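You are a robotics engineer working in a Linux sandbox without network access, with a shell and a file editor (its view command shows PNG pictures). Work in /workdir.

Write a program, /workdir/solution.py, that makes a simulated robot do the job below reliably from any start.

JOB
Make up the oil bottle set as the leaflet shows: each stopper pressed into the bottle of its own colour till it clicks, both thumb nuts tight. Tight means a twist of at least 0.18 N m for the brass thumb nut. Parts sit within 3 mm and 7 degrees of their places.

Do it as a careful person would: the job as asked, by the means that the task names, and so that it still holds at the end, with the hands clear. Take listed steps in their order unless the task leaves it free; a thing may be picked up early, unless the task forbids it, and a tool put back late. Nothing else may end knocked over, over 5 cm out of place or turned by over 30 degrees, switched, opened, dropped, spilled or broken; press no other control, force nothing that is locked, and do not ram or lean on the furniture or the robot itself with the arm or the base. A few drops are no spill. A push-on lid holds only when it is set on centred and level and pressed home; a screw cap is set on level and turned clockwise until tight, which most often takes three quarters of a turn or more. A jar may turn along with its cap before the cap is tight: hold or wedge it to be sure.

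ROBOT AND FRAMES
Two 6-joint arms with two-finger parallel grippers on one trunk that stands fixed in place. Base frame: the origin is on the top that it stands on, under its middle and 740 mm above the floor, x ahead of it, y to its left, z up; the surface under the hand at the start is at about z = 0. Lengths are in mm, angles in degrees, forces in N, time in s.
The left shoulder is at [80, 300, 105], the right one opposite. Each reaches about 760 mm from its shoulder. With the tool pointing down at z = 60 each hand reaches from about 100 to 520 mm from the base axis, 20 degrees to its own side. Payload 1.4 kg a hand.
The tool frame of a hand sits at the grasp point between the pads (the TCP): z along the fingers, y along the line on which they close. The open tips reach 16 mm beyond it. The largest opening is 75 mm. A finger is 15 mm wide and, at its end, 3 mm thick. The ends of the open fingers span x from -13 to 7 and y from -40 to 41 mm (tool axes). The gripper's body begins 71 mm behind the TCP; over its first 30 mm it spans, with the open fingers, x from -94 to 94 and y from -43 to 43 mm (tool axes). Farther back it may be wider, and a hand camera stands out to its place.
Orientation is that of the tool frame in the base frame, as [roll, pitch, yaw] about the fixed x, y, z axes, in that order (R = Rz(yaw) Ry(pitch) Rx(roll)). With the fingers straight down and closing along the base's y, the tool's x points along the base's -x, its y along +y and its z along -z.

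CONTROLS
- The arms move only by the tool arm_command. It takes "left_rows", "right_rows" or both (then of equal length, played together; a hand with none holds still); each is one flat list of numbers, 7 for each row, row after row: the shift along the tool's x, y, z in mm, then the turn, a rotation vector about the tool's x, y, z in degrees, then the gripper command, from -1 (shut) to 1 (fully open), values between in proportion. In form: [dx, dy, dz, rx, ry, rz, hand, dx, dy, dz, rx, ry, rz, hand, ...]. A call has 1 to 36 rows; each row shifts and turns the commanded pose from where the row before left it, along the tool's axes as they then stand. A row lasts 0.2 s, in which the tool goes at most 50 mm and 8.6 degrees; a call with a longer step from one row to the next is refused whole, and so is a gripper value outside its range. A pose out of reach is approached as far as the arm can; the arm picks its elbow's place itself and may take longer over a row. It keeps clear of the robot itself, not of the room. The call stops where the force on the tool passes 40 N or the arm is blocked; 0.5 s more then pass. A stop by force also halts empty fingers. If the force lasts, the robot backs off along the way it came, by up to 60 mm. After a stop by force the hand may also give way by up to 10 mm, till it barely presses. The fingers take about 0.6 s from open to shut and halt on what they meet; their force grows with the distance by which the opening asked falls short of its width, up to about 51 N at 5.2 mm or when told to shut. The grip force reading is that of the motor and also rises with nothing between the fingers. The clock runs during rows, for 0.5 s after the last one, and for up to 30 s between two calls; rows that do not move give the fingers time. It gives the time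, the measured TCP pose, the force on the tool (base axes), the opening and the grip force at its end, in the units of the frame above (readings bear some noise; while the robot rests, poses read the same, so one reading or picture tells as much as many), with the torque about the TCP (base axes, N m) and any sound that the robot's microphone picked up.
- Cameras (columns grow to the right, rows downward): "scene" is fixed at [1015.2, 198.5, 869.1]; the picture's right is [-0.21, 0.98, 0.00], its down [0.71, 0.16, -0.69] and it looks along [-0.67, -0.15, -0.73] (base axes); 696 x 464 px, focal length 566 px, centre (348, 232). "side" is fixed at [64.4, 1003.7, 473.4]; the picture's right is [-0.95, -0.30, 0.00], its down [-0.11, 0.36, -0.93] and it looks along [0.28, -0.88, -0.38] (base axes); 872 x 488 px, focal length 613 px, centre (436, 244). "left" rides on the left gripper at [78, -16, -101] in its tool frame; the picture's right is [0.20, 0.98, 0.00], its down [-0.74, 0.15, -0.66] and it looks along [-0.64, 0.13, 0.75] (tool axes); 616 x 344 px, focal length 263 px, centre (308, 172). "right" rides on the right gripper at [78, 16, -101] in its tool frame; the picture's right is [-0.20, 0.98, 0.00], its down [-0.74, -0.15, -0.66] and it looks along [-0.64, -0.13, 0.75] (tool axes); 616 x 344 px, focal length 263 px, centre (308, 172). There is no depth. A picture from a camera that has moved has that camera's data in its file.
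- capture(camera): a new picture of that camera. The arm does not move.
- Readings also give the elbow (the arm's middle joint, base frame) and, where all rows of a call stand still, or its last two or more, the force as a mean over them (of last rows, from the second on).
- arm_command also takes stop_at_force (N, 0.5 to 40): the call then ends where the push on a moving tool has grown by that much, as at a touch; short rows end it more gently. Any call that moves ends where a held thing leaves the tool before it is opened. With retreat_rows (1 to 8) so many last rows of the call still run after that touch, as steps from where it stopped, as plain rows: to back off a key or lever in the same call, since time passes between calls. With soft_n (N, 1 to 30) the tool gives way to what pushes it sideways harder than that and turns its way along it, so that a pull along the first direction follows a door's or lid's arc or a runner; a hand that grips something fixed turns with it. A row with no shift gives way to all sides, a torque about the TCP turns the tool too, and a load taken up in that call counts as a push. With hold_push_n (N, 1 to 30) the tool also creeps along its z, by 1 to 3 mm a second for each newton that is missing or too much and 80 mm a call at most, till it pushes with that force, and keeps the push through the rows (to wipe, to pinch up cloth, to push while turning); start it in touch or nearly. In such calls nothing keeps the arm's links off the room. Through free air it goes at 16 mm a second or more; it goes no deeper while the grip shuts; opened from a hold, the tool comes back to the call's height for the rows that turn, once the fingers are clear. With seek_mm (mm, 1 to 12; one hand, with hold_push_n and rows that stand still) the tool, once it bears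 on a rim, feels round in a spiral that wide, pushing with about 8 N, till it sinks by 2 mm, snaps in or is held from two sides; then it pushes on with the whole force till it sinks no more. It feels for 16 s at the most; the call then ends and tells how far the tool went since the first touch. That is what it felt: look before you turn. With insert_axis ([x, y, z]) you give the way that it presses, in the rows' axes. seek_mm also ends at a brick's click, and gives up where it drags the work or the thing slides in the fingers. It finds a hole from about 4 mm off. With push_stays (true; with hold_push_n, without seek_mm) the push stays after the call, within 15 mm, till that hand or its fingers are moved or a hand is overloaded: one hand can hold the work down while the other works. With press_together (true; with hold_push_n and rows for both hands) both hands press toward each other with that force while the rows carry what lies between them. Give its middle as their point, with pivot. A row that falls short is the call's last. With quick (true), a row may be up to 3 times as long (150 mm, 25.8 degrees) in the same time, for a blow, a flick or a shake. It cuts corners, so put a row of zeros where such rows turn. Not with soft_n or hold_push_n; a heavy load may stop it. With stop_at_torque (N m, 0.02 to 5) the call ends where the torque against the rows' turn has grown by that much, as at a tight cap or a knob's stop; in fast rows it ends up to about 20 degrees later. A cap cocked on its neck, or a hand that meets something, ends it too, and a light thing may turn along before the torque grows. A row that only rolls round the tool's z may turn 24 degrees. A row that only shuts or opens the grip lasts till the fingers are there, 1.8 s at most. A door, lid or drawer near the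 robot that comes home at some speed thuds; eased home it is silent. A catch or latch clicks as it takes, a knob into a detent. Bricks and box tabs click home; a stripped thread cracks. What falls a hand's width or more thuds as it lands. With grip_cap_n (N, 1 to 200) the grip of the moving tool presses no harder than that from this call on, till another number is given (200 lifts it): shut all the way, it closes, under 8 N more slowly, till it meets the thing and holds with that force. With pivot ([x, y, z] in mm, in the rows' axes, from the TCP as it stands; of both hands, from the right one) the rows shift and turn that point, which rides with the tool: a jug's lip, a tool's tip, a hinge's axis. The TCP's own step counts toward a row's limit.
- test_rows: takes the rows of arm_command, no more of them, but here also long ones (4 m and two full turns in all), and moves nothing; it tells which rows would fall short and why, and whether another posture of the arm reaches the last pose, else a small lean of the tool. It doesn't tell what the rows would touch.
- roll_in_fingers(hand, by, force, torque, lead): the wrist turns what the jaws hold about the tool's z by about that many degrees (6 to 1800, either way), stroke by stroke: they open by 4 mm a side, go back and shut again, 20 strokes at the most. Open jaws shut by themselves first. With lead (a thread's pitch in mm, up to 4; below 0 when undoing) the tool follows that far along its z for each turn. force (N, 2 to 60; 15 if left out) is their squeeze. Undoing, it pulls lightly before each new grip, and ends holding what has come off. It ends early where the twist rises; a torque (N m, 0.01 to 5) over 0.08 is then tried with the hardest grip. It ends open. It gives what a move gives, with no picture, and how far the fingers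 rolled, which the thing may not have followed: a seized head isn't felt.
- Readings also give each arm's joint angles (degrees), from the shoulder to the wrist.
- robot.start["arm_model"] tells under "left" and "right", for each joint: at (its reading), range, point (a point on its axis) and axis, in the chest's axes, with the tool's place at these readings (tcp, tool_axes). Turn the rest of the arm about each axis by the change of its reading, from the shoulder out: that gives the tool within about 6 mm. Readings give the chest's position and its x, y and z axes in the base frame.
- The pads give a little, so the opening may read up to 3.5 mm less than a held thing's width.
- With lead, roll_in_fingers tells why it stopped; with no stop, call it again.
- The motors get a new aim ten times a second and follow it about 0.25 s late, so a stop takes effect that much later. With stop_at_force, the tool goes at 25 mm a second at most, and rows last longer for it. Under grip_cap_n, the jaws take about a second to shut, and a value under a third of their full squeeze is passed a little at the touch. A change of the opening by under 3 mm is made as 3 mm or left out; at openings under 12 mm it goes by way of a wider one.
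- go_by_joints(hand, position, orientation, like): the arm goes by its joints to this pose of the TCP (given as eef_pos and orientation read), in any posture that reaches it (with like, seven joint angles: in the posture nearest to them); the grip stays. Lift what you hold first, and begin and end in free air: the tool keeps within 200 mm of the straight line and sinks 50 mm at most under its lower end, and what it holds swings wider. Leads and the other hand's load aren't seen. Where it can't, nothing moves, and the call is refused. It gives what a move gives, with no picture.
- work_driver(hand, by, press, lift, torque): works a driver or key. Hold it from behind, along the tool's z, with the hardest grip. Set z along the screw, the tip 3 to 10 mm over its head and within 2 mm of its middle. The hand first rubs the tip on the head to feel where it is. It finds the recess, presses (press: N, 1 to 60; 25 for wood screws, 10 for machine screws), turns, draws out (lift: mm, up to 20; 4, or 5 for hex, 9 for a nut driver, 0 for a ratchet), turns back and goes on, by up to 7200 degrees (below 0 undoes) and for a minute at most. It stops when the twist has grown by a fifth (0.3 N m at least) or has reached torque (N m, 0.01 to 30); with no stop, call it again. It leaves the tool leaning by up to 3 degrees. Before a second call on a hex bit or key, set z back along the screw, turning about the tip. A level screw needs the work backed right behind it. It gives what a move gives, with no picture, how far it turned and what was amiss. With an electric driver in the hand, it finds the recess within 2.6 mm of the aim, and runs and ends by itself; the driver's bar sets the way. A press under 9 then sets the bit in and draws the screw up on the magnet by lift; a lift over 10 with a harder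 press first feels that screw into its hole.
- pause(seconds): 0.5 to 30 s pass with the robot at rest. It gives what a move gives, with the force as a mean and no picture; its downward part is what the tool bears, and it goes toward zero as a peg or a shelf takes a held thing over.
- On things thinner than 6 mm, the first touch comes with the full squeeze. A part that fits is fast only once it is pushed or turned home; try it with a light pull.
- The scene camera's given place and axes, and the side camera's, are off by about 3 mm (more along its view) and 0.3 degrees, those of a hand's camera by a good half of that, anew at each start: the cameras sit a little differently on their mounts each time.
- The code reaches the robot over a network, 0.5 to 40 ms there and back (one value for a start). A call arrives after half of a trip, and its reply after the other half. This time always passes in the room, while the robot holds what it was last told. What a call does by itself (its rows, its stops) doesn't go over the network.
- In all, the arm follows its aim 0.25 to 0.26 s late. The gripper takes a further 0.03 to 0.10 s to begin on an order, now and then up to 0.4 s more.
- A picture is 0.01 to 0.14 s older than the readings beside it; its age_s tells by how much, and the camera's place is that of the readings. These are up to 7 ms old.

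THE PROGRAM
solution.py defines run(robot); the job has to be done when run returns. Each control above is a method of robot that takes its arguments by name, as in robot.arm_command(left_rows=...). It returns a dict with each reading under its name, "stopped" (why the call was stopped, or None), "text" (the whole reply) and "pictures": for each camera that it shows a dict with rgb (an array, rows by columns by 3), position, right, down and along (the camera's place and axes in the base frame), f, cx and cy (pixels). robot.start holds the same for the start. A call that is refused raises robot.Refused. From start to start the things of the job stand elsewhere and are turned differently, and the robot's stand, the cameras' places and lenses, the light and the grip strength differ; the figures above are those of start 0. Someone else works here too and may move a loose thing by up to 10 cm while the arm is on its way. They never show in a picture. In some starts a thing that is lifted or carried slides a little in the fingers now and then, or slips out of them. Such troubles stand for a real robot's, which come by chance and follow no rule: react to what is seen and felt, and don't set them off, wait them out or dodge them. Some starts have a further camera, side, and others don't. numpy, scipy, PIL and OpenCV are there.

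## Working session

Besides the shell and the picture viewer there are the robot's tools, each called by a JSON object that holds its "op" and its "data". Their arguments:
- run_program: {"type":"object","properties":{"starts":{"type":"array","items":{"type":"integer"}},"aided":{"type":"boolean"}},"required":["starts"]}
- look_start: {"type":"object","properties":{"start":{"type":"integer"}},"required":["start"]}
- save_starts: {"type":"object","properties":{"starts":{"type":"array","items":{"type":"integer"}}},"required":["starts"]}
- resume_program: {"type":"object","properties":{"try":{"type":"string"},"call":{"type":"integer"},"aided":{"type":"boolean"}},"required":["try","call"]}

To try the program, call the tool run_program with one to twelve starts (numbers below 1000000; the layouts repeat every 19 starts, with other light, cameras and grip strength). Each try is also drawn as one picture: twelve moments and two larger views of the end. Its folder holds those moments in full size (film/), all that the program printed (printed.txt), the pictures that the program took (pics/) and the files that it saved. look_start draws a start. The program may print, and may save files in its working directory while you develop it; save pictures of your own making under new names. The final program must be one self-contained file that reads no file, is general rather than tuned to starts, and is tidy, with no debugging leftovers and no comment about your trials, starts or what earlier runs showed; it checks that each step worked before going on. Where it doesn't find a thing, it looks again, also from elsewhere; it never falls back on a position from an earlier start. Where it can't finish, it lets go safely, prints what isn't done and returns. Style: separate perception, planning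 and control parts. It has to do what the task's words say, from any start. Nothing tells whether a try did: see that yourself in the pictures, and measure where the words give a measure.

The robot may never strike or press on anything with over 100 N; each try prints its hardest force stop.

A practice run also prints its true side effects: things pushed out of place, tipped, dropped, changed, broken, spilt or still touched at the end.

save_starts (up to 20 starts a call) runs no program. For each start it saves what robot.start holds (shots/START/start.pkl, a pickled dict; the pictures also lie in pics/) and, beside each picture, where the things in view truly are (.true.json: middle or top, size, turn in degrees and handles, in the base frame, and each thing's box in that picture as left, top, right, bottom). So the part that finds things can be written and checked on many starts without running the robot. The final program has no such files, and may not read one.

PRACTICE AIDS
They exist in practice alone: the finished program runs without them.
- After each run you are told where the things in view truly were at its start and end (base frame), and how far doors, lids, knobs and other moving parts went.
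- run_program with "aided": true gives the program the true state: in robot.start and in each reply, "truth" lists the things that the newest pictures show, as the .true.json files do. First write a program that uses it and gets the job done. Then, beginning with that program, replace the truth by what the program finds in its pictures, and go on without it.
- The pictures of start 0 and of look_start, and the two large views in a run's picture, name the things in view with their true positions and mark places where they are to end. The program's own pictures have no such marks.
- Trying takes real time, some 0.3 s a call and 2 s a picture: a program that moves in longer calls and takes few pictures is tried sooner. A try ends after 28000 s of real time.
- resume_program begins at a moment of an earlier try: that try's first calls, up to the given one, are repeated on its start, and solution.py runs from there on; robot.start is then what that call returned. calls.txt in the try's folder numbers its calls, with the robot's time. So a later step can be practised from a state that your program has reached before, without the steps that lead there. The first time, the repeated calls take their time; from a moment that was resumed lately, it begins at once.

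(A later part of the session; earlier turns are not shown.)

```bash
cd /workdir; cat src/a_head.py src/b_shapes.py src/c_arm.py
```

```text
"""Makes up the oil bottle set."""
import collections
import contextlib
import functools
import itertools
import re

import cv2
import numpy as np
from scipy.linalg import block_diag
from scipy.sparse.csgraph import dijkstra
from scipy.spatial import ConvexHull
from scipy.spatial.distance import cdist
from scipy.spatial.transform import Rotation

# ======================================================================
# Geometry
# ======================================================================
P = {}
RAD = np.pi / 180
UP = np.array([0.0, 0.0, 1.0])


def unit(v):
    v = np.asarray(v, float)
    return v / np.maximum(np.linalg.norm(v, axis=-1, keepdims=True), 1e-12)


def dot(a, b):
    return (a * b).sum(-1)


def rot(vector):
    return Rotation.from_rotvec(np.array(vector, float)).as_matrix()


def rotvec(matrix):
    return Rotation.from_matrix(matrix).as_rotvec()


def frame(rotation=None, place=(0, 0, 0)):
    """A 4 x 4 pose (or a stack of them)."""
    rotation = np.eye(3) if rotation is None else rotation
    place = np.asarray(place, float)
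    pose = np.zeros(np.broadcast_shapes(rotation.shape[:-2], place.shape[:-1]) + (4, 4))
    pose[..., :3, :3] = rotation
    pose[..., :3, 3] = place
    pose[..., 3, 3] = 1
    return pose


def shift(x=0.0, y=0.0, z=0.0):
    return frame(None, (x, y, z))


def turn(axis, angle):
    """The pose of a turn about coordinate axis 0, 1 or 2."""
    pose = np.zeros(np.shape(angle) + (4, 4)) + np.eye(4)
    i, j = (axis + 1) % 3, (axis + 2) % 3
    pose[..., i, i] = pose[..., j, j] = np.cos(angle)
    pose[..., j, i], pose[..., i, j] = np.sin(angle), -np.sin(angle)
    return pose


def inverse(pose):
    back = np.swapaxes(pose[..., :3, :3], -1, -2)
    return frame(back, -(back @ pose[..., :3, 3:])[..., 0])


def carry(pose, points):
    """Points taken from a pose's own axes into those of its parent."""
    points = np.asarray(points, float)
    if points.ndim == 1:
        return pose[..., :3, :3] @ points + pose[..., :3, 3]
    return points @ np.swapaxes(pose[..., :3, :3], -1, -2) + pose[..., None, :3, 3]


def nudged(pose, step):
    """The pose after a step (turn, shift) given in its own axes."""
    return pose @ frame(rot(step[:3]), step[3:])


def step_between(first, second):
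    """The step (turn, shift) in the first pose's axes that leads to the second."""
    change = inverse(first) @ second
    return np.concatenate([rotvec(change[..., :3, :3]), change[..., :3, 3]], -1)


def yaw_of(pose):
    return np.arctan2(pose[1, 0], pose[0, 0])


def wrapped(angle, period=2 * np.pi):
    return (angle + period / 2) % period - period / 2


def adjoint(pose):
    """Takes a step in a pose's own axes into those of its parent."""
    rotation = pose[:3, :3]
    return np.block([[rotation, np.zeros((3, 3))],
                     [np.cross(pose[:3, 3], rotation.T).T, rotation]])


def spread(degrees, millimetres):
    """The covariance of a step with these standard deviations."""
    return np.diag(np.r_[np.ones(3) * degrees * RAD, np.ones(3) * millimetres] ** 2)


def moved(pose, by):
    """The pose shifted along its parent's axes."""
    return frame(None, by) @ pose
# ======================================================================
# Shapes of the parts
# ======================================================================
class Solid:
    """A convex piece of a shape."""

    def __init__(self, points):
        self.points = np.asarray(points, float)
        planes = ConvexHull(self.points).equations
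        self.planes = planes[np.unique(planes.round(4), axis=0, return_index=True)[1]]
        self.middle = (self.points.min(0) + self.points.max(0)) / 2
        self.radius = np.linalg.norm(self.points - self.middle, axis=1).max()

    def depth(self, points):
        """About the distance of points from the surface, below zero inside."""
        return (points @ self.planes[:, :3].T + self.planes[:, 3]).max(-1)

    def hides(self, points, eye, grow):
        """Which points the piece, grown by so many mm, hides from the eye."""
        sight = eye - points
        part = np.clip(dot(self.middle - points, sight) / dot(sight, sight), 0, 1)
        miss = points + part[:, None] * sight - self.middle
        hidden = dot(miss, miss) < (self.radius + abs(grow)) ** 2
        if hidden.any():
            start = points[hidden] @ self.planes[:, :3].T + self.planes[:, 3] - grow
            rate = sight[hidden] @ self.planes[:, :3].T
            cross = -start / np.where(np.abs(rate) < 1e-9, 1e-9, rate)
            enter = np.where(rate <= -1e-9, cross, 0).max(1)
            leave = np.where(rate > -1e-9, cross, 1).min(1)
            hidden[hidden] = np.maximum(enter, 0) < np.minimum(leave, 1)
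        return hidden


def corners(low, high):
    return np.array(list(itertools.product(*zip(low, high))), float)


def circle(count):
    angle = (np.arange(count) + 0.5) * 2 * np.pi / count
    return np.stack([np.cos(angle), np.sin(angle), 0 * angle], 1)


def section(count, square):
    """Outward directions round a circle or a rounded square, and the square's own points."""
    out = circle(count)
    if not square:
        return out, 0 * out
    corner, flat = out[:count // 4:2], np.linspace(0.8, -0.8, 7)[:, None]
    out = np.vstack([corner, 0 * flat + (0, 1, 0)])
    flat = np.vstack([np.sign(corner), flat * (1, 0, 0) + (0, 1, 0)])
    return [np.vstack(carry(turn(2, np.arange(4) * np.pi / 2), part)) for part in (out, flat)]


def mirrored(low, high, axes=(0, 1)):
    signs = itertools.product(*[(1, -1) if k in axes else (1,) for k in range(3)])
    return [(np.multiply(low, sign), np.multiply(high, sign)) for sign in signs]


class Shape:
    """Solids, sharp edges and smooth skins of a thing, in its own axes.

    An edge sample is a row of point, tangent, the normals of its two faces and
    its paint.  A skin is a grid of points with their normals."""

    def __init__(self):
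        self.solids, self.skins = [], []
        self.edges = np.zeros((0, 13))

    def _edge(self, points, tangent, first, second, paint):
        rows = np.broadcast_arrays(points, tangent, first, second)
        rows = np.hstack([*rows, np.full((len(points), 1), PAINTS.index(paint))])
        self.edges = np.vstack([self.edges, rows])

    def boxes(self, boxes, paint, spacing=3.0):
        """Adds boxes (low corner, high corner) as one piece, without seams."""
        solids = [Solid(corners(*box)) for box in boxes]
        self.solids += solids
        axes = np.eye(3)
        for box, along, sides in itertools.product(boxes, range(3), np.ndindex(2, 2)):
            low, high = np.sort(np.array(box, float), axis=0)
            count = max(1, int((high - low)[along] / spacing))
            points = np.zeros((count, 3))
            points[:, along] = low[along] + (np.arange(count) + 0.5) * (high - low)[along] / count
            normals = []
            for axis, side in zip(((along + 1) % 3, (along + 2) % 3), sides):
                points[:, axis] = (low, high)[side][axis]
                normals.append(axes[axis] * (2 * side - 1))
            filled = [np.min([s.depth(points + 0.2 * (a * normals[0] + b * normals[1]))
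                              for s in solids], 0) < 0 for a, b in ((1, -1), (-1, 1), (1, 1))]
            self._edge(points[~np.any(filled, 0)], axes[along], *normals, paint)
            for k in (0, 1):
                hollow = filled[k] & filled[2] & ~filled[1 - k]
                self._edge(points[hollow], axes[along], -normals[k], normals[1 - k], "crease")
        return self

    def rim(self, radius, z, first, second, paint, at=(0, 0, 0), square=0.0):
        """Adds a round edge between two faces with normals (outward, up)."""
        out, flat = section(4 * int(np.clip(radius * 0.8, 4, 14)), square)
        points = np.add(at, radius * out + square * flat + z * UP)
        faces = [out * a + UP * b for a, b in (first, second)]
        self._edge(points, np.cross(UP, out), *faces, paint)
        return self

    def turned(self, profile, paint, at=(0, 0, 0)):
        """Adds a turned body.  Its profile runs up the outside in rows of radius, height
        and, where the section is a rounded square, half the length of its flats."""
        rows = np.array([(*row, 0)[:3] for row in profile], float)
        run = np.diff(rows, axis=0)
        normal = unit(np.stack([run[:, 1], -run[:, 0] - run[:, 2]], 1))
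        sharp = dot(normal[:-1], normal[1:]) < np.cos(48 * RAD)
        for k in np.flatnonzero(sharp):
            convex = normal[k, 0] * normal[k + 1, 1] > normal[k, 1] * normal[k + 1, 0]
            self.rim(*rows[k + 1, :2], normal[k], normal[k + 1], paint if convex else "crease",
                     at, rows[k + 1, 2])
        out, flat = section(48, rows[:, 2].any())
        for piece in np.split(np.arange(len(run)), np.flatnonzero(sharp) + 1):
            levels = []
            for k in piece:
                count = max(2, int(np.hypot(*run[k, :2]) / 2.0))
                levels += [rows[k] + run[k] * (n + 0.5) / count for n in range(count)]
            radius, z, square = np.array(levels).T[:, :, None, None]
            if np.ptp(z) > 1 and radius.max() > 0 and run[piece, 1].sum() > 0:
                grid = np.add(at, radius * out + square * flat + z * UP)
                rise = np.gradient(grid, axis=0)
                self.skins.append((grid, unit(np.cross(np.cross(UP, out), rise)),
                                   PAINTS.index(paint)))
        return self

    def plug(self, profile, at=(0, 0, 0)):
        """Adds the convex solid round a turned profile."""
        out = circle(16)
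        self.solids.append(Solid(np.vstack([
            np.add(at, row[0] * out + row[1] * UP + (*row, 0)[2] * np.sign(out))
            for row in profile])))
        return self

    def tube(self, inner, outer, low, high):
        out = circle(12)
        for pair in zip(out, np.roll(out, 1, 0)):
            self.solids.append(Solid([r * o + z * UP for o in pair for r in (inner * 1.03, outer)
                                      for z in (low, high)]))
        return self

    def join(self, other, at):
        """Adds the solids and sharp edges of another shape."""
        self.solids += [Solid(solid.points + at) for solid in other.solids]
        self.edges = np.vstack([self.edges, other.edges + np.r_[at, np.zeros(10)]])
        return self

    def outline(self, eye):
        """The edges that face an eye: points, the normals of the planes through them and the
        eye (pointing off the thing), their paints, and whether each lies on the silhouette."""
        points, tangent, first, second = (self.edges[:, k:k + 3] for k in (0, 3, 6, 9))
        paint = self.edges[:, 12].astype(int)
        sight = unit(eye - points)
        facing = np.stack([dot(first, sight), dot(second, sight)])
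        hollow = paint == CREASE
        seen = np.where(hollow, facing.min(0) > 0.15, facing.max(0) > 0.02)
        seen &= (facing.min(0) < 0.02) & (paint != FAINT) | (facing.min(0) > 0.12)
        across = np.cross(tangent, sight)
        seen &= dot(across, across) > 0.04
        across = unit(across) * np.where(dot(across, first + second) < 0, -1, 1)[:, None]
        found = [(points[seen], across[seen], paint[seen], (facing.min(0) < 0.02)[seen])]
        for grid, normal, colour in self.skins:
            lean = dot(normal, eye - grid)
            for axis in (0, 1):
                here = np.nonzero(lean * np.roll(lean, -1, axis) < 0)
                if axis == 0:
                    here = tuple(index[here[0] < len(lean) - 1] for index in here)
                beside = list(here)
                beside[axis] = (here[axis] + 1) % lean.shape[axis]
                beside = tuple(beside)
                part = (lean[here] / (lean[here] - lean[beside]))[:, None]
                found.append((grid[here] + part * (grid[beside] - grid[here]),
                              unit(normal[here] + part * (normal[beside] - normal[here])),
                              np.full(len(part), colour), np.ones(len(part), bool)))
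        return [np.concatenate(column) for column in zip(*found)]


CREASE, FAINT = 0, 1
PAINTS = ("crease", "faint", "oak", "beech", "brass", "pale", "dark", "green", "blue", "black", "white")
STUDS = (-82, 82)
THREAD_PITCH, THREAD_LENGTH = 1.0, 6.8


def caddy_shape():
    boxes = [((-94, -68, 0), (94, 68, 9)),
             *mirrored((2.6, 57, 1), (68, 68, 45)), *mirrored((-9, 62.6, 1), (9, 68, 45), [1]),
             *mirrored((57, 3.4, 1), (68, 68, 45)), *mirrored((62.6, -9, 1), (68, 9, 45), [0]),
             *mirrored((73.4, -10.5, 1), (90.8, 10.5, 184.2), [0])]
    shape, stud = Shape().boxes(boxes, "oak"), [(2.9, 184.2), (2.9, 208), (2.1, 209.1), (0, 209.1)]
    for x in STUDS:
        shape.turned(stud, "brass", (x, 0, 0)).plug(stud[:3], (x, 0, 0))
    return shape


def bottle_shape(paint):
    body = [(7.5, 2.5, 17.3), (7.5, 81, 17.3), (7.6, 85.5, 16.6), (8.5, 89, 13), (12, 94.5, 1.5)]
    neck = [(11.8, 97), (11.8, 128), (8.5, 128), (8.5, 100)]
    return (Shape().turned([(0, 2.5, 17.3), *body, *neck], paint).plug(body)
            .tube(8.5, 11.8, 92, 128))


def ring_shape(inner, outer, low, high, paint):
    middle = (inner, (low + high) / 2)
    profile = [middle, (inner, low), (outer, low), (outer, high), (inner, high), middle]
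    return Shape().turned(profile, paint).tube(inner, outer, low, high)


def nut_shape():
    boss = [(0, 0), (6.6, 0), (6.6, 4)]
    return ring_shape(3.2, 12.7, 4, 16, "brass").turned(boss, "brass").plug(boss[1:])


def stopper_shape(paint):
    head, cork = [(13.1, 0), (13.1, 12.8), (8.5, 17.6)], [(5.9, -16), (7.9, -12.6), (7.9, 0)]
    return (Shape().turned([(7.9, 0), *head, (0, 18)], paint).turned([(0, -16), *cork], "oak")
            .rim(13.1, 12.8, (1, 0), (0.7, 0.7), "faint").rim(8.4, 17.8, (0.7, 0.7), (0, 1), "faint")
            .rim(7.9, -0.1, (1, 0), (0, -1), "crease").plug(head).plug(cork))


def divider_shape(half, slot, band, paint):
    return Shape().boxes([((-61.5, -half, band[0]), (61.5, half, band[1])),
                          *mirrored((slot, -half, 0), (61.5, half, 56), [0])], paint)


def bar_shape(size, holes, radius, paint):
    shape = Shape().boxes([(np.multiply(size, (-0.5, -0.5, 0)), np.multiply(size, (0.5, 0.5, 1)))],
                          paint)
    for x in holes:
        shape.rim(radius, size[2], (0, 1), (-1, 0), paint, (x, 0, 0))
    return shape


def rest_shape():
    return Shape().boxes([((-66.7, -21.7, 0), (66.7, 21.7, 4)),
                          *mirrored((53.2, -21.7, 1), (66.7, 21.7, 23), [0])], "beech")


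def leaflet_shape():
    shape = Shape().boxes([((-211, 0, 0), (211, 2, 299))], "white", 8)
    return shape.join(Shape().boxes([((78, -0.5, 12), (175, 0, 83))], "oak", 5), (0, 0, 0))


class Kind:
    """A sort of thing.

    hull: boxes (low corner, high corner, radius of the upright edges) that hold it.
    rests: its poses on the table, but for their place and turn.
    turns: how many turns about its own z look alike.
    mark: a point of it and the paint that shows there."""

    def __init__(self, shape, hull, turns, mark, rests=(np.eye(4),), carries=(), most_lean=0,
                 weight=0.1):
        self.shape, self.turns, self.mark, self.rests = shape, turns, mark, rests
        self.most_lean, self.weight = most_lean, weight
        low, high, self.rounding = (np.array(column, float) for column in zip(*hull))
        self.middles, self.halves = (low + high) / 2, np.abs(high - low) / 2
        self.bounds = corners((self.middles - self.halves).min(0), (self.middles + self.halves).max(0))
        self.middle, self.size = self.bounds.mean(0), np.linalg.norm(np.ptp(self.bounds, axis=0))
        self.carries, self.loaded = carries, Shape().join(shape, (0, 0, 0)) if carries else shape
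        for name, at in carries:
            self.loaded.join(KINDS[name].shape, at)

    def balls(self):
        """Balls (middle, radius) that roughly fill the hull."""
        balls = []
        for middle, half in zip(self.middles, self.halves):
            radius = max(half.min(), half.max() / 9)
            spans = [np.linspace(-h, h, int(h / radius + 1.7)) for h in np.maximum(half - radius, 0)]
            balls += [(*(middle + at), radius * 1.1) for at in itertools.product(*spans)]
        return np.array(balls)

    def distance(self, points):
        """How far points in its axes lie outside the hull."""
        out = np.abs(points[..., None, :] - self.middles) - self.halves
        flat = out[..., :2] + self.rounding[:, None]
        flat = (np.linalg.norm(np.maximum(flat, 0), axis=-1) + np.minimum(flat.max(-1), 0)
                - self.rounding)
        high = out[..., 2]
        return (np.hypot(np.maximum(flat, 0), np.maximum(high, 0))
                + np.minimum(np.maximum(flat, high), 0)).min(-1)


def block(x, y, low, high, rounding=0, at=0):
    return (at - x, -y, low), (at + x, y, high), rounding


def disc(radius, low, high, at=0):
    return block(radius, radius, low, high, radius, at)


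COLOURS = ("black", "green", "blue", "white")
KINDS = {}
KINDS["caddy"] = Kind(caddy_shape(), [
    block(94, 68, 0, 9), *[(*box, 0) for box in mirrored((57, -68, 0), (68, 68, 45), [0])
                           + mirrored((-68, 57, 0), (68, 68, 45), [1])],
    *[block(9, 10.5, 0, 184.2, 0, x) for x in STUDS], *[disc(3, 184, 209, x) for x in STUDS]],
    2, ((0, 0, 30), "oak"), most_lean=15, weight=3.8)
KINDS["pale divider"] = Kind(divider_shape(3, 2.6, (0, 28), "pale"), [block(61.5, 3, 0, 56)],
                             2, ((0, 0, 20), "pale"), [shift(z=3) @ turn(0, np.pi / 2)])
KINDS["dark divider"] = Kind(divider_shape(2, 3.6, (28, 56), "dark"), [block(61.5, 2, 0, 56)],
                             2, ((0, 0, 36), "dark"), [shift(z=2) @ turn(0, np.pi / 2)])
KINDS["handle"] = Kind(bar_shape((192, 22, 12), STUDS, 4, "oak"), [block(96, 11, 0, 12)],
                       2, ((0, 0, 6), "oak"), weight=0.4)
KINDS["rack"] = Kind(bar_shape((150, 90, 20), (), 0, "beech"), [block(75, 45, 0, 20)],
                     1, ((0, 0, 20), "beech"),
                     carries=(("pale divider", (0, -24, 6)), ("dark divider", (0, 24, 6))))
KINDS["rest"] = Kind(rest_shape(), [block(67, 22, 0, 4), block(7, 22, 0, 23, 0, -60),
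                                    block(7, 22, 0, 23, 0, 60)],
                     2, ((0, 0, 29), "oak"), carries=(("handle", (0, 0, 23)),))
KINDS["block"] = Kind(bar_shape((210, 40, 24), (-78, -26, 26, 78), 9.5, "beech"),
                      [block(105, 20, 0, 24)], 2, ((0, 0, 24), "beech"))
KINDS["leaflet"] = Kind(leaflet_shape(), [((-212, -2, -5), (212, 30, 300), 0)],
                        1, ((126, 0, 48), "oak"), [turn(0, -29.5 * RAD)])
KINDS["collar"] = Kind(ring_shape(13.8, 19.9, 0, 11, "oak"), [disc(20, 0, 11)], 24, ((0, 0, 8), "oak"))
KINDS["nut"] = Kind(nut_shape(), [disc(13, 0, 16)], 24, ((0, 0, 12), "brass"), weight=0.4)
for _colour in COLOURS:
    KINDS[_colour + " bottle"] = Kind(
        bottle_shape(_colour), [block(25, 25, 0, 87, 7), block(19, 19, 80, 93, 10), disc(12, 90, 128)],
        4, ((0, 0, 50), _colour), most_lean=35, weight=2.3)
    KINDS[_colour + " stopper"] = Kind(
        stopper_shape(_colour), [disc(13.2, 0, 18), disc(8, -16, 0)], 24,
        ((0, 0, -8), "oak") if _colour in ("white", "black") else ((0, 0, 8), _colour),
        [shift(z=13.3) @ turn(1, 93 * RAD), shift(z=12.4) @ turn(1, 69 * RAD)])
# ======================================================================
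# The arms' geometry
# ======================================================================
SIDES = {"left": 1, "right": -1}
JOINT_AXES = (2, 1, 1, 1, 0, 2)
JOINT_POINTS = np.array([[60, 0, 0], [80, 0, 105], [80, 0, 369.05], [325, 0, 429],
                         [325, 0, 355], [325, 0, 355]])
TOOL_AT_ZERO = frame(np.diag([-1.0, 1.0, -1.0]), (281, 0, 188.7))
JOINT_LOW = np.array([-148, -88, -62, -178, -88, -118]) * RAD
JOINT_HIGH = np.array([148, 118, 85, -2, 88, 118]) * RAD
STIFFNESS = np.array([80, 80, 80, 10, 10, 10])
LINK_MASSES = ((1, (80, 0, 240), 1.2), (2, (210, 0, 415), 1.0), (3, (335, 0, 400), 0.45),
               (4, (325, 0, 340), 0.4), (5, (320, 0, 270), 0.7))


def link_poses(side, joints):
    """How far each link is moved from its place at zero angles."""
    pose, poses = shift(y=300 * side), []
    for k, (axis, point) in enumerate(zip(JOINT_AXES, JOINT_POINTS)):
        step = turn(axis, joints[..., k])
        step[..., :3, 3] = point - step[..., :3, :3] @ point
        pose = pose @ step
        poses.append(pose)
    return poses


def tool_pose(side, joints):
    return link_poses(side, joints)[-1] @ TOOL_AT_ZERO


def joints_for(side, pose):
    """The joint angles for a tool pose, whatever their ranges; NaN out of reach."""
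    wrist = carry(pose @ inverse(TOOL_AT_ZERO), JOINT_POINTS[5]) - (60, 300 * side, 0)
    swing = np.arctan2(wrist[..., 1], wrist[..., 0])
    rest = (turn(2, -swing) @ pose @ inverse(TOOL_AT_ZERO))[..., :3, :3]
    pitch = np.arctan2(rest[..., 0, 2], rest[..., 2, 2])
    out = np.hypot(wrist[..., 0], wrist[..., 1]) + 74 * np.sin(pitch) - 20
    up = wrist[..., 2] + 74 * np.cos(pitch) - 105
    upper, fore = 264.05, np.hypot(245, 59.95)
    bend = (out ** 2 + up ** 2 - upper ** 2 - fore ** 2) / (2 * upper * fore)
    bend = np.arccos(np.where(np.abs(bend) < 1.02, bend, np.nan).clip(-1, 1))
    lift = np.arctan2(out, up) - np.arctan2(fore * np.sin(bend), upper + fore * np.cos(bend))
    elbow = bend - np.arctan2(245, 59.95)
    return np.stack([swing, lift, elbow, wrapped(pitch - lift - elbow + 1.5) - 1.5,
                     np.arcsin(np.clip(-rest[..., 1, 2], -1, 1)),
                     np.arctan2(rest[..., 1, 0], rest[..., 1, 1])], -1)


def joint_room(joints):
    """The least distance of a joint from the end of its range, or of the wrist from the first
    joint's axis; far below zero out of reach."""
    room = np.minimum(joints - JOINT_LOW, JOINT_HIGH - joints).min(-1)
    lift, fore, pitch = np.moveaxis(np.cumsum(joints[..., 1:4], -1), -1, 0)
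    out = 20 + 264 * np.sin(lift) + 245 * np.cos(fore) + 60 * np.sin(fore) - 74 * np.sin(pitch)
    return np.nan_to_num(np.minimum(room, (out - 45) / 300), nan=-9)


def joint_effects(side, joints):
    """The tool's step, in its own axes, for a turn of each joint."""
    links = link_poses(side, joints)
    back = inverse(links[-1] @ TOOL_AT_ZERO)
    return np.stack([adjoint(back @ link @ shift(*point))[:, axis]
                     for link, axis, point in zip(links, JOINT_AXES, JOINT_POINTS)], 1)


def weight_torques(side, joints):
    """The torque of the arm's own weight at each joint, in N m."""
    links = link_poses(side, joints)
    torques = np.zeros(joints.shape)
    total = moment = 0
    for k, place, mass in LINK_MASSES[::-1]:
        total, moment = total + mass, moment + mass * carry(links[k], place)
        lever = moment - total * carry(links[k], JOINT_POINTS[k])
        axis = links[k][..., :3, JOINT_AXES[k]]
        torques[..., k] = 0.00981 * (axis[..., 1] * lever[..., 0] - axis[..., 0] * lever[..., 1])
    return torques


def giving_way(side, joints, force):
    """How far the soft joints give way to a force (N) on the tool."""
    links = link_poses(side, joints)
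    tip = carry(links[-1], TOOL_AT_ZERO[:3, 3])
    return np.stack([dot(link[..., :3, axis], np.cross(tip - carry(link, point), force) / 1000)
                     for link, axis, point in zip(links, JOINT_AXES, JOINT_POINTS)], -1) / STIFFNESS


def finger_corners(opening, side):
    """The corners of one finger in the tool's axes."""
    return np.array([(x, side * (opening / 2 + y), z) for x, inner, outer, z in (
        (7, 0, 2.5, 12), (-5, 0, 2.5, 12), (7, 1, 6, -16), (-30, 1, 6, -16),
        (7, 3, 23, -54), (-62, 3, 23, -54), (7, 3, 23, -72), (-62, 3, 23, -72))
        for y in (inner, outer)])


def gripper_solids(opening):
    """What of the gripper blocks its own camera's view."""
    reach = max(opening / 2 + 23, 44)
    return [Solid(finger_corners(opening, -1)), Solid(finger_corners(opening, 1)),
            Solid(corners((-90, -reach, -90), (7, reach, -66)))]


def chain_of_balls(start, end, count, radius):
    return np.c_[np.linspace(start, end, count), np.full(count, radius)]


LINK_BALLS = (
    (1, chain_of_balls((80, 0, 140), (80, 0, 369), 7, 48)),
    (2, np.vstack([chain_of_balls((100, 0, 400), (140, 0, 429), 2, 50),
                   chain_of_balls((180, 0, 429), (325, 0, 429), 5, 45)])),
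    (3, np.array([(375, 0, 400, 40), (375, 0, 355, 42), (395, 0, 355, 42)])),
    (4, np.array([(325, 0, 355, 42)])))
LINK_COUNT = sum(len(balls) for _, balls in LINK_BALLS)


def foot_balls(side):
    return chain_of_balls((60, 300 * side, 25), (60, 300 * side, 105), 3, 42)


@functools.lru_cache(64)
def hand_balls(side, opening):
    """Balls (middle, radius) that cover a hand, in the tool's axes, with a little to spare."""
    balls = [chain_of_balls((-44, 0, -105), (-44, 0, -140), 3, 33), [(-82, 0, -95, 19)],
             chain_of_balls((-8, -4 * side, -132), (68, -15 * side, -116), 14, 5.5),
             [(82, -17 * side, -105, 26)]]
    balls += [chain_of_balls((-81, y, -76), (-3, y, -76), 5, 15) for y in (-32, -11, 11, 32)]
    for z, back, half, count in ((13.5, -4, 1.6, 4), (7, -8, 2.2, 4), (0, -13, 2.8, 5),
                                 (-8, -19, 3.4, 5), (-17, -25, 4.5, 5), (-28, -33, 7, 4),
                                 (-41, -42, 10, 4), (-57, -85, 13, 6)):
        y = opening / 2 + half - 0.04 * z
        balls += [chain_of_balls((8 - half, s * y, z), (back, s * y, z), count, half) for s in (-1, 1)]
    return np.vstack(balls)


def arm_balls(side, joints, held):
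    """The middles and radii of the balls over an arm's links and of those that its tool holds."""
    links = link_poses(side, joints)
    parts = [(links[k], balls) for k, balls in LINK_BALLS] + [(links[5] @ TOOL_AT_ZERO, held)]
    return (np.concatenate([carry(pose, balls[:, :3]) for pose, balls in parts], -2),
            np.concatenate([balls[:, 3] for _, balls in parts]))


def room_to_itself(side, joints, opening):
    """How far a hand stays from where the robot holds it off the arms' bases and its upper arm."""
    links, balls = link_poses(side, joints), hand_balls(side, opening)
    balls = balls[(balls[:, 3] > 6) | (balls[:, 2] > 10)]
    hand, radii = links[5] @ TOOL_AT_ZERO, balls[:, 3] - 12 * (balls[:, 0] > 80)
    bases = np.abs(np.abs(carry(hand, balls[:, :3]) - (60, 0, 0)) - (0, 300, 0)) - (36, 104, 60)
    upper = np.abs(carry(inverse(links[1]) @ hand, balls[:, :3]) - (80, 0, 235)) - (0, 0, 135)
    return np.minimum(*[(np.linalg.norm(np.maximum(out, 0), axis=-1) - radii).min(-1) - margin
                        for out, margin in ((bases, 5), (upper, 49))])
```

```bash
cd /workdir; cat src/d_belief.py
```

```text
# ======================================================================
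# Perception: what is known about the arms, the cameras and the things
# ======================================================================
class Belief:
    """One Kalman filter over the errors of all poses."""

    def __init__(self):
        self.covariance = np.zeros((0, 0))
        self.nodes = []

    def enrol(self, node, covariance):
        start = len(self.covariance)
        self.covariance = block_diag(self.covariance, covariance)
        self.nodes.append(node)
        return slice(start, len(self.covariance))

    def between(self, first, second):
        """The second node's pose in the first's axes (None: the room's), and its derivative."""
        pose, change = second.locate()
        if first is None:
            return pose, change
        base, base_change = first.locate()
        pose = inverse(base) @ pose
        return pose, change - adjoint(inverse(pose)) @ base_change

    def expect(self, first, second):
        """The second node's pose in the first's axes, and its covariance."""
        pose, change = self.between(first, second)
        return pose, change @ self.covariance @ change.T

    def observe(self, first, second, pose, information, pull=np.zeros(6)):
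        """Takes in a measured pose of the second node in the first's axes.  A step x from
        that pose costs x information x / 2 - pull x."""
        total = np.zeros(len(self.covariance))
        for _ in range(3):
            now, change = self.between(first, second)
            shared = self.covariance @ change.T
            gain = shared @ np.linalg.inv(np.eye(6) + information @ change @ shared)
            step = gain @ (pull - information @ (step_between(pose, now) - change @ total)) - total
            total += step
            for node in self.nodes:
                node.correct(step[node.slot])
            if np.abs(change @ step)[:3].max() < 0.3 * RAD:
                break
        self.covariance -= gain @ information @ shared.T
        self.covariance = (self.covariance + self.covariance.T) / 2

    def snapshot(self):
        return self.covariance.copy(), [dict(vars(node)) for node in self.nodes]

    def restore(self, snapshot):
        self.covariance = snapshot[0].copy()
        for node, state in zip(self.nodes, snapshot[1]):
            vars(node).update(state)

    def loosen(self, node, covariance):
        self.covariance[node.slot, node.slot] += covariance

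    def reset(self, node, parent, pose, covariance):
        node.parent, node.pose = parent, pose
        self.covariance[node.slot] = self.covariance[:, node.slot] = 0
        self.loosen(node, covariance)

    def recast(self, node, change):
        """Moves a node's own axes by a pose."""
        node.pose, back = node.pose @ change, adjoint(inverse(change))
        self.covariance[node.slot] = back @ self.covariance[node.slot]
        self.covariance[:, node.slot] = self.covariance[:, node.slot] @ back.T
        node.freedom = back @ node.freedom @ back.T

    def hand_over(self, node, parent):
        """From now on the node rides on this parent."""
        node.pose, change = self.between(parent, node)
        node.parent = parent
        self.covariance[node.slot] = change @ self.covariance
        self.covariance[:, node.slot] = self.covariance @ change.T


class Node:
    """A pose in the filter.  It rides on its parent, or stands in the room."""

    def __init__(self, belief, parent, pose, covariance):
        self.belief, self.parent, self.pose = belief, parent, pose
        self.slot = belief.enrol(self, covariance)

    def locate(self):
        """The pose in the room, and its derivative by the filter's state."""
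        if self.parent is None:
            pose, change = self.pose, np.zeros((6, len(self.belief.covariance)))
        else:
            pose, change = self.parent.locate()
            pose, change = pose @ self.pose, adjoint(inverse(self.pose)) @ change
        change[:, self.slot] += np.eye(6)
        return pose, change

    def where(self):
        return self.pose if self.parent is None else self.parent.where() @ self.pose

    def correct(self, step):
        if step.any():
            self.pose = nudged(self.pose, step)


class Arm:
    """An arm's readings, and by how much its tool truly lies off them.

    The errors are, six of each: the joints' zeros, their sag under weight, the base's pose, the
    joints' slack (which changes as they move) and the tool's slack.  The readings are about right
    for the tool's place in the middle of its reach, so the base's shift offsets the zeros there."""

    ZERO = np.array([1.5, 1.0, 0.7, 3.0, 2.5, 2.5]) * RAD
    SAG = np.array([0, 0.06, 0.11, 0.26, 0.7, 0]) * RAD
    BASE = np.array([0, -0.8 * RAD, 0, 0, 0, 2.5])
    SLACK = np.r_[np.array([0.1, 0.1, 0.1, 0.15, 0.2, 0.25]) * RAD, [0.05 * RAD] * 3, [0.7] * 3]

    def __init__(self, belief, name, readings):
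        self.belief, self.name, self.side = belief, name, SIDES[name]
        self.errors, offsets = np.r_[np.zeros(6), self.SAG, self.BASE, np.zeros(12)], np.eye(30)
        offsets[15:18, :6] = -P.get('k',0.85) * TOOL_AT_ZERO[:3, :3] @ joint_effects(self.side, np.zeros(6))[3:]
        self.prior = offsets @ block_diag(np.diag(np.r_[self.ZERO, 0.6 * self.SAG] ** 2),
                                          spread(0.35, P.get('b',3.0)), np.diag(self.SLACK ** 2)) @ offsets.T
        self.slot = belief.enrol(self, self.prior)
        self.joints = self.memo = None
        self.read(readings)

    def read(self, readings):
        """Takes in new readings; the slack is the less known the farther the joints went."""
        value = {key[len(self.name) + 1:]: item for key, item in readings.items()
                 if key.startswith(self.name + "_")}
        joints = (np.array(value["joint angles"])[[0, 1, 3, 4, 5, 6]] - (0, 0, 90, 90, 90, 0)) * RAD
        joints *= (-self.side, 1, 1, 1, self.side, self.side)
        if self.joints is not None:
            way = np.linalg.norm(joints - self.joints) / RAD
            self.unsettle(way / 40 + min(way, 2) / 25)
        self.joints, self.memo = joints, None
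        self.reading = frame(Rotation.from_euler("xyz", value["orientation"], degrees=True)
                             .as_matrix(), value["eef_pos"])
        self.opening, self.force = value["opening"], np.array(value["force"])
        self.torque = np.array(value["wrist_torque"])

    def unsettle(self, amount):
        kept = np.exp(-amount)
        slack = slice(self.slot.start + 18, self.slot.stop)
        self.errors[18:] *= kept
        self.belief.covariance[slack] *= kept
        self.belief.covariance[:, slack] *= kept
        self.belief.covariance[slack, slack] += np.diag(self.SLACK ** 2) * (1 - kept ** 2)
        self.memo = None

    def strain(self, millimetres):
        """Allows for the links' giving way to a push by about so much."""
        tool = slice(self.slot.start + 24, self.slot.stop)
        self.belief.covariance[tool, tool] += level_spread(
            self.where(), millimetres / 6, np.array([0.5, 0.5, 1]) * millimetres)

    def bent(self, joints):
        """The true angles at these readings."""
        zero, sag, _, slack, _ = self.errors.reshape(5, 6)
        return joints + zero + sag * weight_torques(self.side, joints) + slack

    def base(self):
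        return nudged(shift(300), self.errors[12:18]) @ shift(-300)

    def tool_at(self, joints):
        return nudged(self.base() @ tool_pose(self.side, self.bent(joints)), self.errors[24:])

    def joints_to(self, pose):
        """The readings at which the tool truly has this pose."""
        pose = inverse(self.base()) @ pose @ inverse(nudged(np.eye(4), self.errors[24:]))
        true = joints = joints_for(self.side, pose)
        for _ in range(2):
            known = np.nan_to_num(joints)
            joints = true + known - self.bent(known)
        return joints

    def where(self):
        if self.memo is None:
            self.memo = (self.tool_at(self.joints) @ inverse(tool_pose(self.side, self.joints))
                         @ self.reading)
        return self.memo

    def locate(self):
        pose = self.where()
        effects = joint_effects(self.side, self.bent(self.joints))
        change = np.zeros((6, len(self.belief.covariance)))
        change[:, self.slot] = np.hstack([
            effects, effects * weight_torques(self.side, self.joints),
            adjoint(inverse(pose) @ shift(300)), effects, np.eye(6)])
        return pose, change

    def correct(self, step):
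        self.errors, self.memo = self.errors + step, None
```

```bash
cd /workdir; cat src/e_vision.py
```

```text
# ======================================================================
# Perception: fitting a shape to a picture
# ======================================================================
def ramp(value, zero, one):
    return np.clip((value - zero) / (one - zero), 0, 1)


def likeness(tones, paint):
    """How much tones (lightness, redness, blueness) look like a paint, from 0 to 1."""
    light, red, blue = cv2.split(cv2.GaussianBlur(tones, (0, 0), 1) if paint == "white" else tones)
    colour, hue = cv2.cartToPolar(red, -blue, angleInDegrees=True)
    tests = {
        "oak": ((colour, 0.2, 0.31), (hue, 32, 42), (hue, 78, 69), (light, -2, -1.4)),
        "beech": ((colour, 0.08, 0.16), (colour + 0.15 * light, 0.45, 0.3), (hue, 30, 42),
                  (hue, 78, 68)),
        "brass": ((colour + 0.5 * light.clip(0), 0.3, 0.5), (hue, 61, 69), (hue, 115, 100)),
        "pale": ((colour, 0.07, 0.14), (colour + 0.3 * light, 0.4, 0.3), (hue, 38, 48),
                 (hue, 85, 72), (light, -1.0, -0.4)),
        "dark": ((colour, 0.16, 0.28), (hue, 12, 24), (hue, 60, 51), (light, -0.1, -0.45)),
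        "green": ((red, -0.06, -0.14), (blue, 0.02, -0.05)),
        "blue": ((blue - red, 0.15, 0.3), (blue, 0.03, 0.12)),
        "black": ((light, -0.5, -1.1), (red, -0.02, 0.07), (blue, -0.5, -0.3)),
        "white": ((red, 0.015, 0.04), (colour, 0.26, 0.16), (light, -1.0, -0.5)),
    }[paint]
    return np.min([ramp(*test) for test in tests], 0)


class Lens:
    """How a camera sees points that are given in its axes."""

    def __init__(self, data, blockers):
        self.focal, self.centre = data["f"], np.array([data["cx"], data["cy"]]) - 0.5
        self.size = np.array(np.shape(data["rgb"])[1::-1])
        self.blockers, self.balls = blockers, np.zeros((0, 4))

    def project(self, points):
        return points[..., :2] / np.maximum(points[..., 2:], 10) * self.focal + self.centre

    def rays(self, pixels):
        pixels = np.asarray(pixels, float)
        return np.concatenate([(pixels - self.centre) / self.focal, 0 * pixels[..., :1] + 1], -1)

    def shows(self, points):
        """Which points, in the camera's axes, lie in the picture and not behind the robot."""
        shown = (points[:, 2] > 25) & (np.abs(self.project(points) - self.size / 2)
                                       < self.size / 2 - 4).all(1)
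        for solid in self.blockers:
            shown[shown] = ~solid.hides(points[shown], np.zeros(3), 2.0)
        sight = unit(points[shown])
        along = sight @ self.balls[:, :3].T
        hit = dot(self.balls[:, :3], self.balls[:, :3]) - along ** 2 < self.balls[:, 3] ** 2
        shown[shown] = ~(hit & (along > 0) & (along < dot(sight, points[shown])[:, None])).any(1)
        return shown


class Picture(Lens):
    """A camera's picture, prepared for finding edges and paints."""

    def __init__(self, data, camera, blockers):
        super().__init__(data, blockers)
        self.camera, self.maps = camera, {}
        self.rgb = np.asarray(data["rgb"], np.float32)
        self.channels = self.rgb @ np.float32([[1 / 3, 0.7, -0.5], [1 / 3, 0, 1], [1 / 3, -0.7, -0.5]])

    def is_far_from(self, thing):
        """Whether a pixel covers more than about a millimetre of a thing."""
        return np.linalg.norm(thing.middle() - self.camera.where()[:3, 3]) > 1.1 * self.focal

    def tones(self):
        """Each pixel's lightness, redness and blueness against those of the table."""
        if "tones" not in self.maps:
            logs = np.log(cv2.GaussianBlur(self.rgb, (0, 0), 0.6) + 10)
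            tones = logs @ np.float32([[1 / 3, 1, 0], [1 / 3, -1, -1], [1 / 3, 0, 1]])
            pixels = np.mgrid[0:self.size[0]:6, 0:self.size[1]:6].reshape(2, -1).T
            pose = self.camera.where()
            rays = self.rays(pixels) @ pose[:3, :3].T
            ground = pose[:3, 3] - rays * pose[2, 3] / np.minimum(rays[:, 2:], -1e-3)
            bare = (np.abs(ground[:, :2] - (270, 50)) < (380, 650)).all(1)
            bare[bare] = self.shows(carry(inverse(pose), ground[bare]))
            self.maps["tones"] = tones - self.camera.table_tone(
                tones[pixels[bare, 1], pixels[bare, 0]])
        return self.maps["tones"]

    def paint(self, name):
        """How much each pixel looks like a paint, from 0 to 1."""
        if name not in self.maps:
            self.maps[name] = likeness(self.tones(), name)
        return self.maps[name]

    def flow(self):
        """The edges' strength (up to 1) and direction, as twice their angle."""
        if "flow" not in self.maps:
            smooth = cv2.GaussianBlur(self.channels, (0, 0), 0.7)
            gx, gy = (cv2.Sobel(smooth, cv2.CV_32F, *way, scale=1 / 8) for way in ((1, 0), (0, 1)))
            xx, yy, xy = (cv2.transform(a * b, np.ones((1, 3))) for a, b in ((gx, gx), (gy, gy), (gx, gy)))
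            norm = xx + yy + (1.5 + 0.03 * smooth[..., 0]) ** 2
            self.maps["flow"] = np.dstack([(xx - yy) / norm, 2 * xy / norm])
        return self.maps["flow"]

    def blurred(self, name, blur):
        if (name, blur) not in self.maps:
            image = self.flow() if name == "flow" else self.paint(name)
            self.maps[name, blur] = cv2.GaussianBlur(image, (0, 0), blur) if blur > 1 else image
        return self.maps[name, blur]


def sample(image, pixels):
    """The image's values at an array of rows of pixels."""
    return cv2.remap(image, pixels.astype(np.float32), None, cv2.INTER_LINEAR,
                     borderMode=cv2.BORDER_REPLICATE)


def unhidden(points, things):
    """Which points, in a camera's axes, lie behind none of these things (kind, pose)."""
    free, sight = np.ones(len(points), bool), unit(points)
    for kind, pose in things:
        middle = carry(pose, kind.middle)
        along = sight @ middle
        near = free & (middle @ middle - along ** 2 < kind.size ** 2 / 4)
        near &= along - kind.size / 2 < dot(sight, points)
        if near.any():
            back = inverse(pose)
            own = carry(back, points[near])
            free[near] = ~np.any([solid.hides(own, back[:3, 3], 0.7) for solid in kind.shape.solids], 0)
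    return free


def thinned(items, count):
    return items[np.linspace(0, len(items) - 1, min(count, len(items))).astype(int)]


class Contour:
    """The points on a shape's edges that a picture should show, at a pose in the camera's axes."""

    def __init__(self, picture, shape, pose, others=(), most=400):
        self.picture, self.pose = picture, pose
        eye = inverse(pose)[:3, 3]
        points, across, paints, outer = shape.outline(eye)

        def exposed(keep):
            near = points[keep] + unit(eye - points[keep]) * 1.5
            return keep[~np.any([solid.hides(near, eye, -0.5) for solid in shape.solids], 0)]

        def in_view(keep):
            keep = keep[picture.shows(carry(pose, points[keep]))]
            return keep[unhidden(carry(pose, points[keep]), others)]

        whole = exposed(thinned(np.arange(len(points)), 2 * most))
        keep = in_view(whole)
        self.share = len(keep) / max(len(whole), 1)
        if 5 < len(keep) < most / 4 and len(points) > 2 * most > 500:
            keep = exposed(in_view(np.arange(len(points))))
        keep = thinned(keep, most)
        self.points, self.across = points[keep], across[keep]
        self.paints, self.outer = paints[keep], outer[keep]

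    def __len__(self):
        return np.count_nonzero(self.paints != FAINT)

    def length(self):
        """Its length in the picture, in stretches of three pixels."""
        return len(np.unique((self.drawn(self.pose)[0] / 3).astype(int), axis=0))

    def suits(self, pose):
        """Whether another pose is so like its own that the same edges show."""
        return (np.abs(self.drawn(pose)[0] - self.drawn(self.pose)[0]).max() < 4
                and np.abs(step_between(self.pose, pose)[:3]).max() < 6 * RAD)

    def absorb(self, other, pose):
        """Adds the points of another contour, which has this pose in the first one's axes."""
        self.points = np.vstack([self.points, carry(pose, other.points)])
        self.across = np.vstack([self.across, other.across @ pose[:3, :3].T])
        self.paints, self.outer = np.r_[self.paints, other.paints], np.r_[self.outer, other.outer]

    def drawn(self, pose, pick=slice(None)):
        """The pixels of the points and the edges' normals there, at one pose or at many."""
        across = self.across[pick] @ np.swapaxes(pose[..., :2, :3], -1, -2)
        return self.picture.project(carry(pose, self.points[pick])), unit(across)

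    def slopes(self, pose):
        """How far each pixel moves, in its two axes, for a step of the pose."""
        seen = carry(pose, self.points)
        lens = np.zeros((len(seen), 2, 3))
        lens[:, 0, 0] = lens[:, 1, 1] = 1
        lens[:, :, 2] = -seen[:, :2] / seen[:, 2:]
        lens = lens * (self.picture.focal / seen[:, 2, None, None]) @ pose[:3, :3]
        return np.concatenate([np.cross(self.points[:, None], lens), lens], 2)

    def scores(self, poses, blur, most=90):
        """How well the edges and paints agree with the picture at each pose."""
        pick = thinned(np.flatnonzero(self.paints != FAINT), most)
        pixels, normals = self.drawn(poses, pick)
        flow = sample(self.picture.blurred("flow", blur), pixels)
        nx, ny = normals[..., 0], normals[..., 1]
        score = (flow[..., 0] * (nx * nx - ny * ny) + flow[..., 1] * 2 * nx * ny) * blur ** 0.6
        for paint in set(self.paints[pick]) - {CREASE}:
            image, mine = self.picture.blurred(PAINTS[paint], blur), self.paints[pick] == paint
            aside = normals[:, mine] * (0.8 + blur * 0.7)
            score[:, mine] += 0.7 * (sample(image, pixels[:, mine] - aside) - 0.6
                                     * self.outer[pick][mine] * sample(image, pixels[:, mine] + aside))
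        return score.mean(1)

    def offsets(self, pose, reach):
        """How far along its normal each point's nearest edge lies, and how clear that is."""
        pixels, normals = self.drawn(pose)
        steps = np.arange(-reach - 1.5, reach + 1.51, 0.5)
        line = pixels[:, None] + normals[:, None] * steps[:, None]
        along = normals[:, None, ::-1] * (1, -1)
        values = sum(sample(self.picture.channels, line + along * k) for k in (-1, 0, 1)) / 3
        rise = np.linalg.norm(values[:, 4:] + values[:, 3:-1] - values[:, 1:-3] - values[:, :-4],
                              axis=2) / 2
        clear = (rise / (0.04 * values[:, 2:-2, 0] + 2.5))[:, 1:-1]
        steps = steps[3:-3]
        clear = (clear > 0.8) * clear ** 2 / (clear ** 2 + 4)
        clear *= (rise[:, 1:-1] >= rise[:, :-2]) & (rise[:, 1:-1] > rise[:, 2:])
        best = (clear * np.exp(-(steps / reach) ** 2 * 1.4)).argmax(1)
        rows = np.arange(len(best))
        before, peak, after = (rise[rows, best + k] for k in range(3))
        fine = 0.25 * (before - after) / np.minimum(before - 2 * peak + after, -1e-6)
        return steps[best] + np.clip(fine, -0.5, 0.5), clear[rows, best]


def root_of(covariance):
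    values, vectors = np.linalg.eigh(covariance)
    return vectors * np.sqrt(np.maximum(values, 0))


def search(contour, pose, covariance, effort=1200):
    """The best-scoring pose within the uncertainty about a pose, coarse to fine; and its score."""
    root = root_of(covariance)
    moves = contour.slopes(pose) @ root
    sizes, ways = np.linalg.eigh(np.einsum("nai,naj->ij", moves, moves) / len(moves))
    sizes, root = np.sqrt(np.maximum(sizes, 1e-9)), root @ ways
    blur = 1
    while blur < 16 and np.prod(np.maximum(1, 2.2 * sizes / blur)) > effort:
        blur *= 2
    random = np.random.default_rng(0)
    count = int(np.clip(3 * np.prod(np.maximum(1, 2.2 * sizes / blur)), 40, effort))
    tries = random.normal(size=(count, 6)) * 1.35 * (sizes > 0.3 * blur)
    tries[0] = 0
    for blur in [b for b in (16, 8, 4, 2, 1) if b <= blur] + [1]:
        steps = tries @ root.T
        poses = pose @ frame(rot(steps[:, :3]), steps[:, 3:])
        scores = contour.scores(poses, blur)
        best = np.argsort(0.006 * dot(tries, tries) - scores)[:8]
        found = poses[best[0]], scores[best[0]]
        jitter = random.normal(size=(effort // 50, 8, 6)) * np.minimum(0.7, 0.6 * blur / sizes)
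        jitter[0] = 0
        tries = (tries[best] + jitter).reshape(-1, 6)
    return found


class Fit:
    """A contour's pose, drawn onto the picture's edges from a start, under a prior.

    Blur and shading make a silhouette look a little too wide or too narrow, which is not to be
    taken for nearness; so its swelling, in pixels, is fitted along."""

    def __init__(self, contour, start, prior, covariance, reaches=(3, 2.5, 2)):
        self.contour, self.pose, self.length = contour, start, contour.length()
        scale = contour.picture.focal / np.linalg.norm(carry(start, contour.points.mean(0)))
        swelling = 0.2 ** 2 + (0.05 * scale) ** 2
        doubt = block_diag(covariance, swelling)
        for reach in reaches:
            offsets, clear = contour.offsets(self.pose, reach)
            pixels, normals = contour.drawn(self.pose)
            slopes = np.c_[np.einsum("na,nai->ni", normals, contour.slopes(self.pose)), contour.outer]
            trust = np.sqrt(20 * self.length) / len(pixels) / (0.25 * reach) ** 2
            away, step = np.r_[step_between(self.pose, prior), 0], np.zeros(7)
            for _ in range(4):
                weights = trust * clear / (1 + ((offsets - slopes @ step) / (0.25 * reach)) ** 2)
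                information, pull = (slopes.T * weights) @ slopes, (slopes.T * weights) @ offsets
                step = away + doubt @ np.linalg.solve(np.eye(7) + information @ doubt,
                                                      pull - information @ away)
            self.pose = nudged(self.pose, step[:6])
        share = information[:6, 6] / (information[6, 6] + 1 / swelling)
        self.information = information[:6, :6] - np.outer(share, information[6, :6])
        self.pull = pull[:6] - share * pull[6] - self.information @ step[:6]
        matches = (np.abs(offsets - slopes @ step) < 0.9) * np.minimum(2.5 * clear, 1)
        self.matched = matches[contour.paints != FAINT].mean()
        away = step_between(self.pose, prior)
        self.surprise = away @ np.linalg.solve(covariance + spread(0.1, 0.2), away)

    def merit(self):
        return self.matched - 0.006 * self.surprise

    def painted(self):
        """How much of what lies just inside the contour has the right paint."""
        contour = self.contour
        pixels, normals = contour.drawn(self.pose)
        inside = [sample(contour.picture.paint(PAINTS[paint]),
                         (pixels - 1.5 * normals)[None, contour.paints == paint])[0]
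                  for paint in set(contour.paints) - {CREASE, FAINT}]
        return min([part.mean() for part in inside if len(part) > 0.2 * len(contour)], default=0)

    def measurement(self):
        """The pose, information and pull for the filter, less what the shapes may be off."""
        soften = np.linalg.inv(np.eye(6) + self.information @ spread(0.1, 0.15))
        return self.pose, soften @ self.information, soften @ self.pull


class Camera(Node):
    """A camera that is fixed in the room or rides on an arm."""

    def __init__(self, belief, data, arm=None):
        axes = np.array([data["right"], data["down"], data["along"]]).T
        pose = frame(Rotation.from_matrix(axes).as_matrix(), data["position"])
        if arm:
            super().__init__(belief, arm, inverse(arm.reading) @ pose, spread(0.2, 1.8))
        else:
            super().__init__(belief, None, pose, spread(0.35, (3, 3, 6)))
        self.data, self.tones = data, []

    def blockers(self, opening):
        back = inverse(self.pose)
        return [Solid(carry(back, solid.points)) for solid in gripper_solids(opening)]

    def lens(self, opening=None):
        return Lens(self.data, self.blockers(opening) if self.parent else [])

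    def develop(self, data):
        return Picture(data, self, self.blockers(self.parent.opening) if self.parent else [])

    def table_tone(self, tones):
        """The table's tone in a picture, from pixels that look at it or at things on it."""
        usual = np.median(self.tones, 0) if self.tones else np.zeros(3)
        grey = tones[np.abs(tones[:, 1:] - usual[1:]).max(1) < (0.08 if self.tones else 0.22)]
        if len(grey) > 150:
            self.tones.append(np.r_[np.percentile(grey[:, 0], 60), np.median(grey[:, 1:], 0)])
            return np.float32(self.tones[-1])
        return np.float32(usual if self.tones else (4.8, 0, 0))
```

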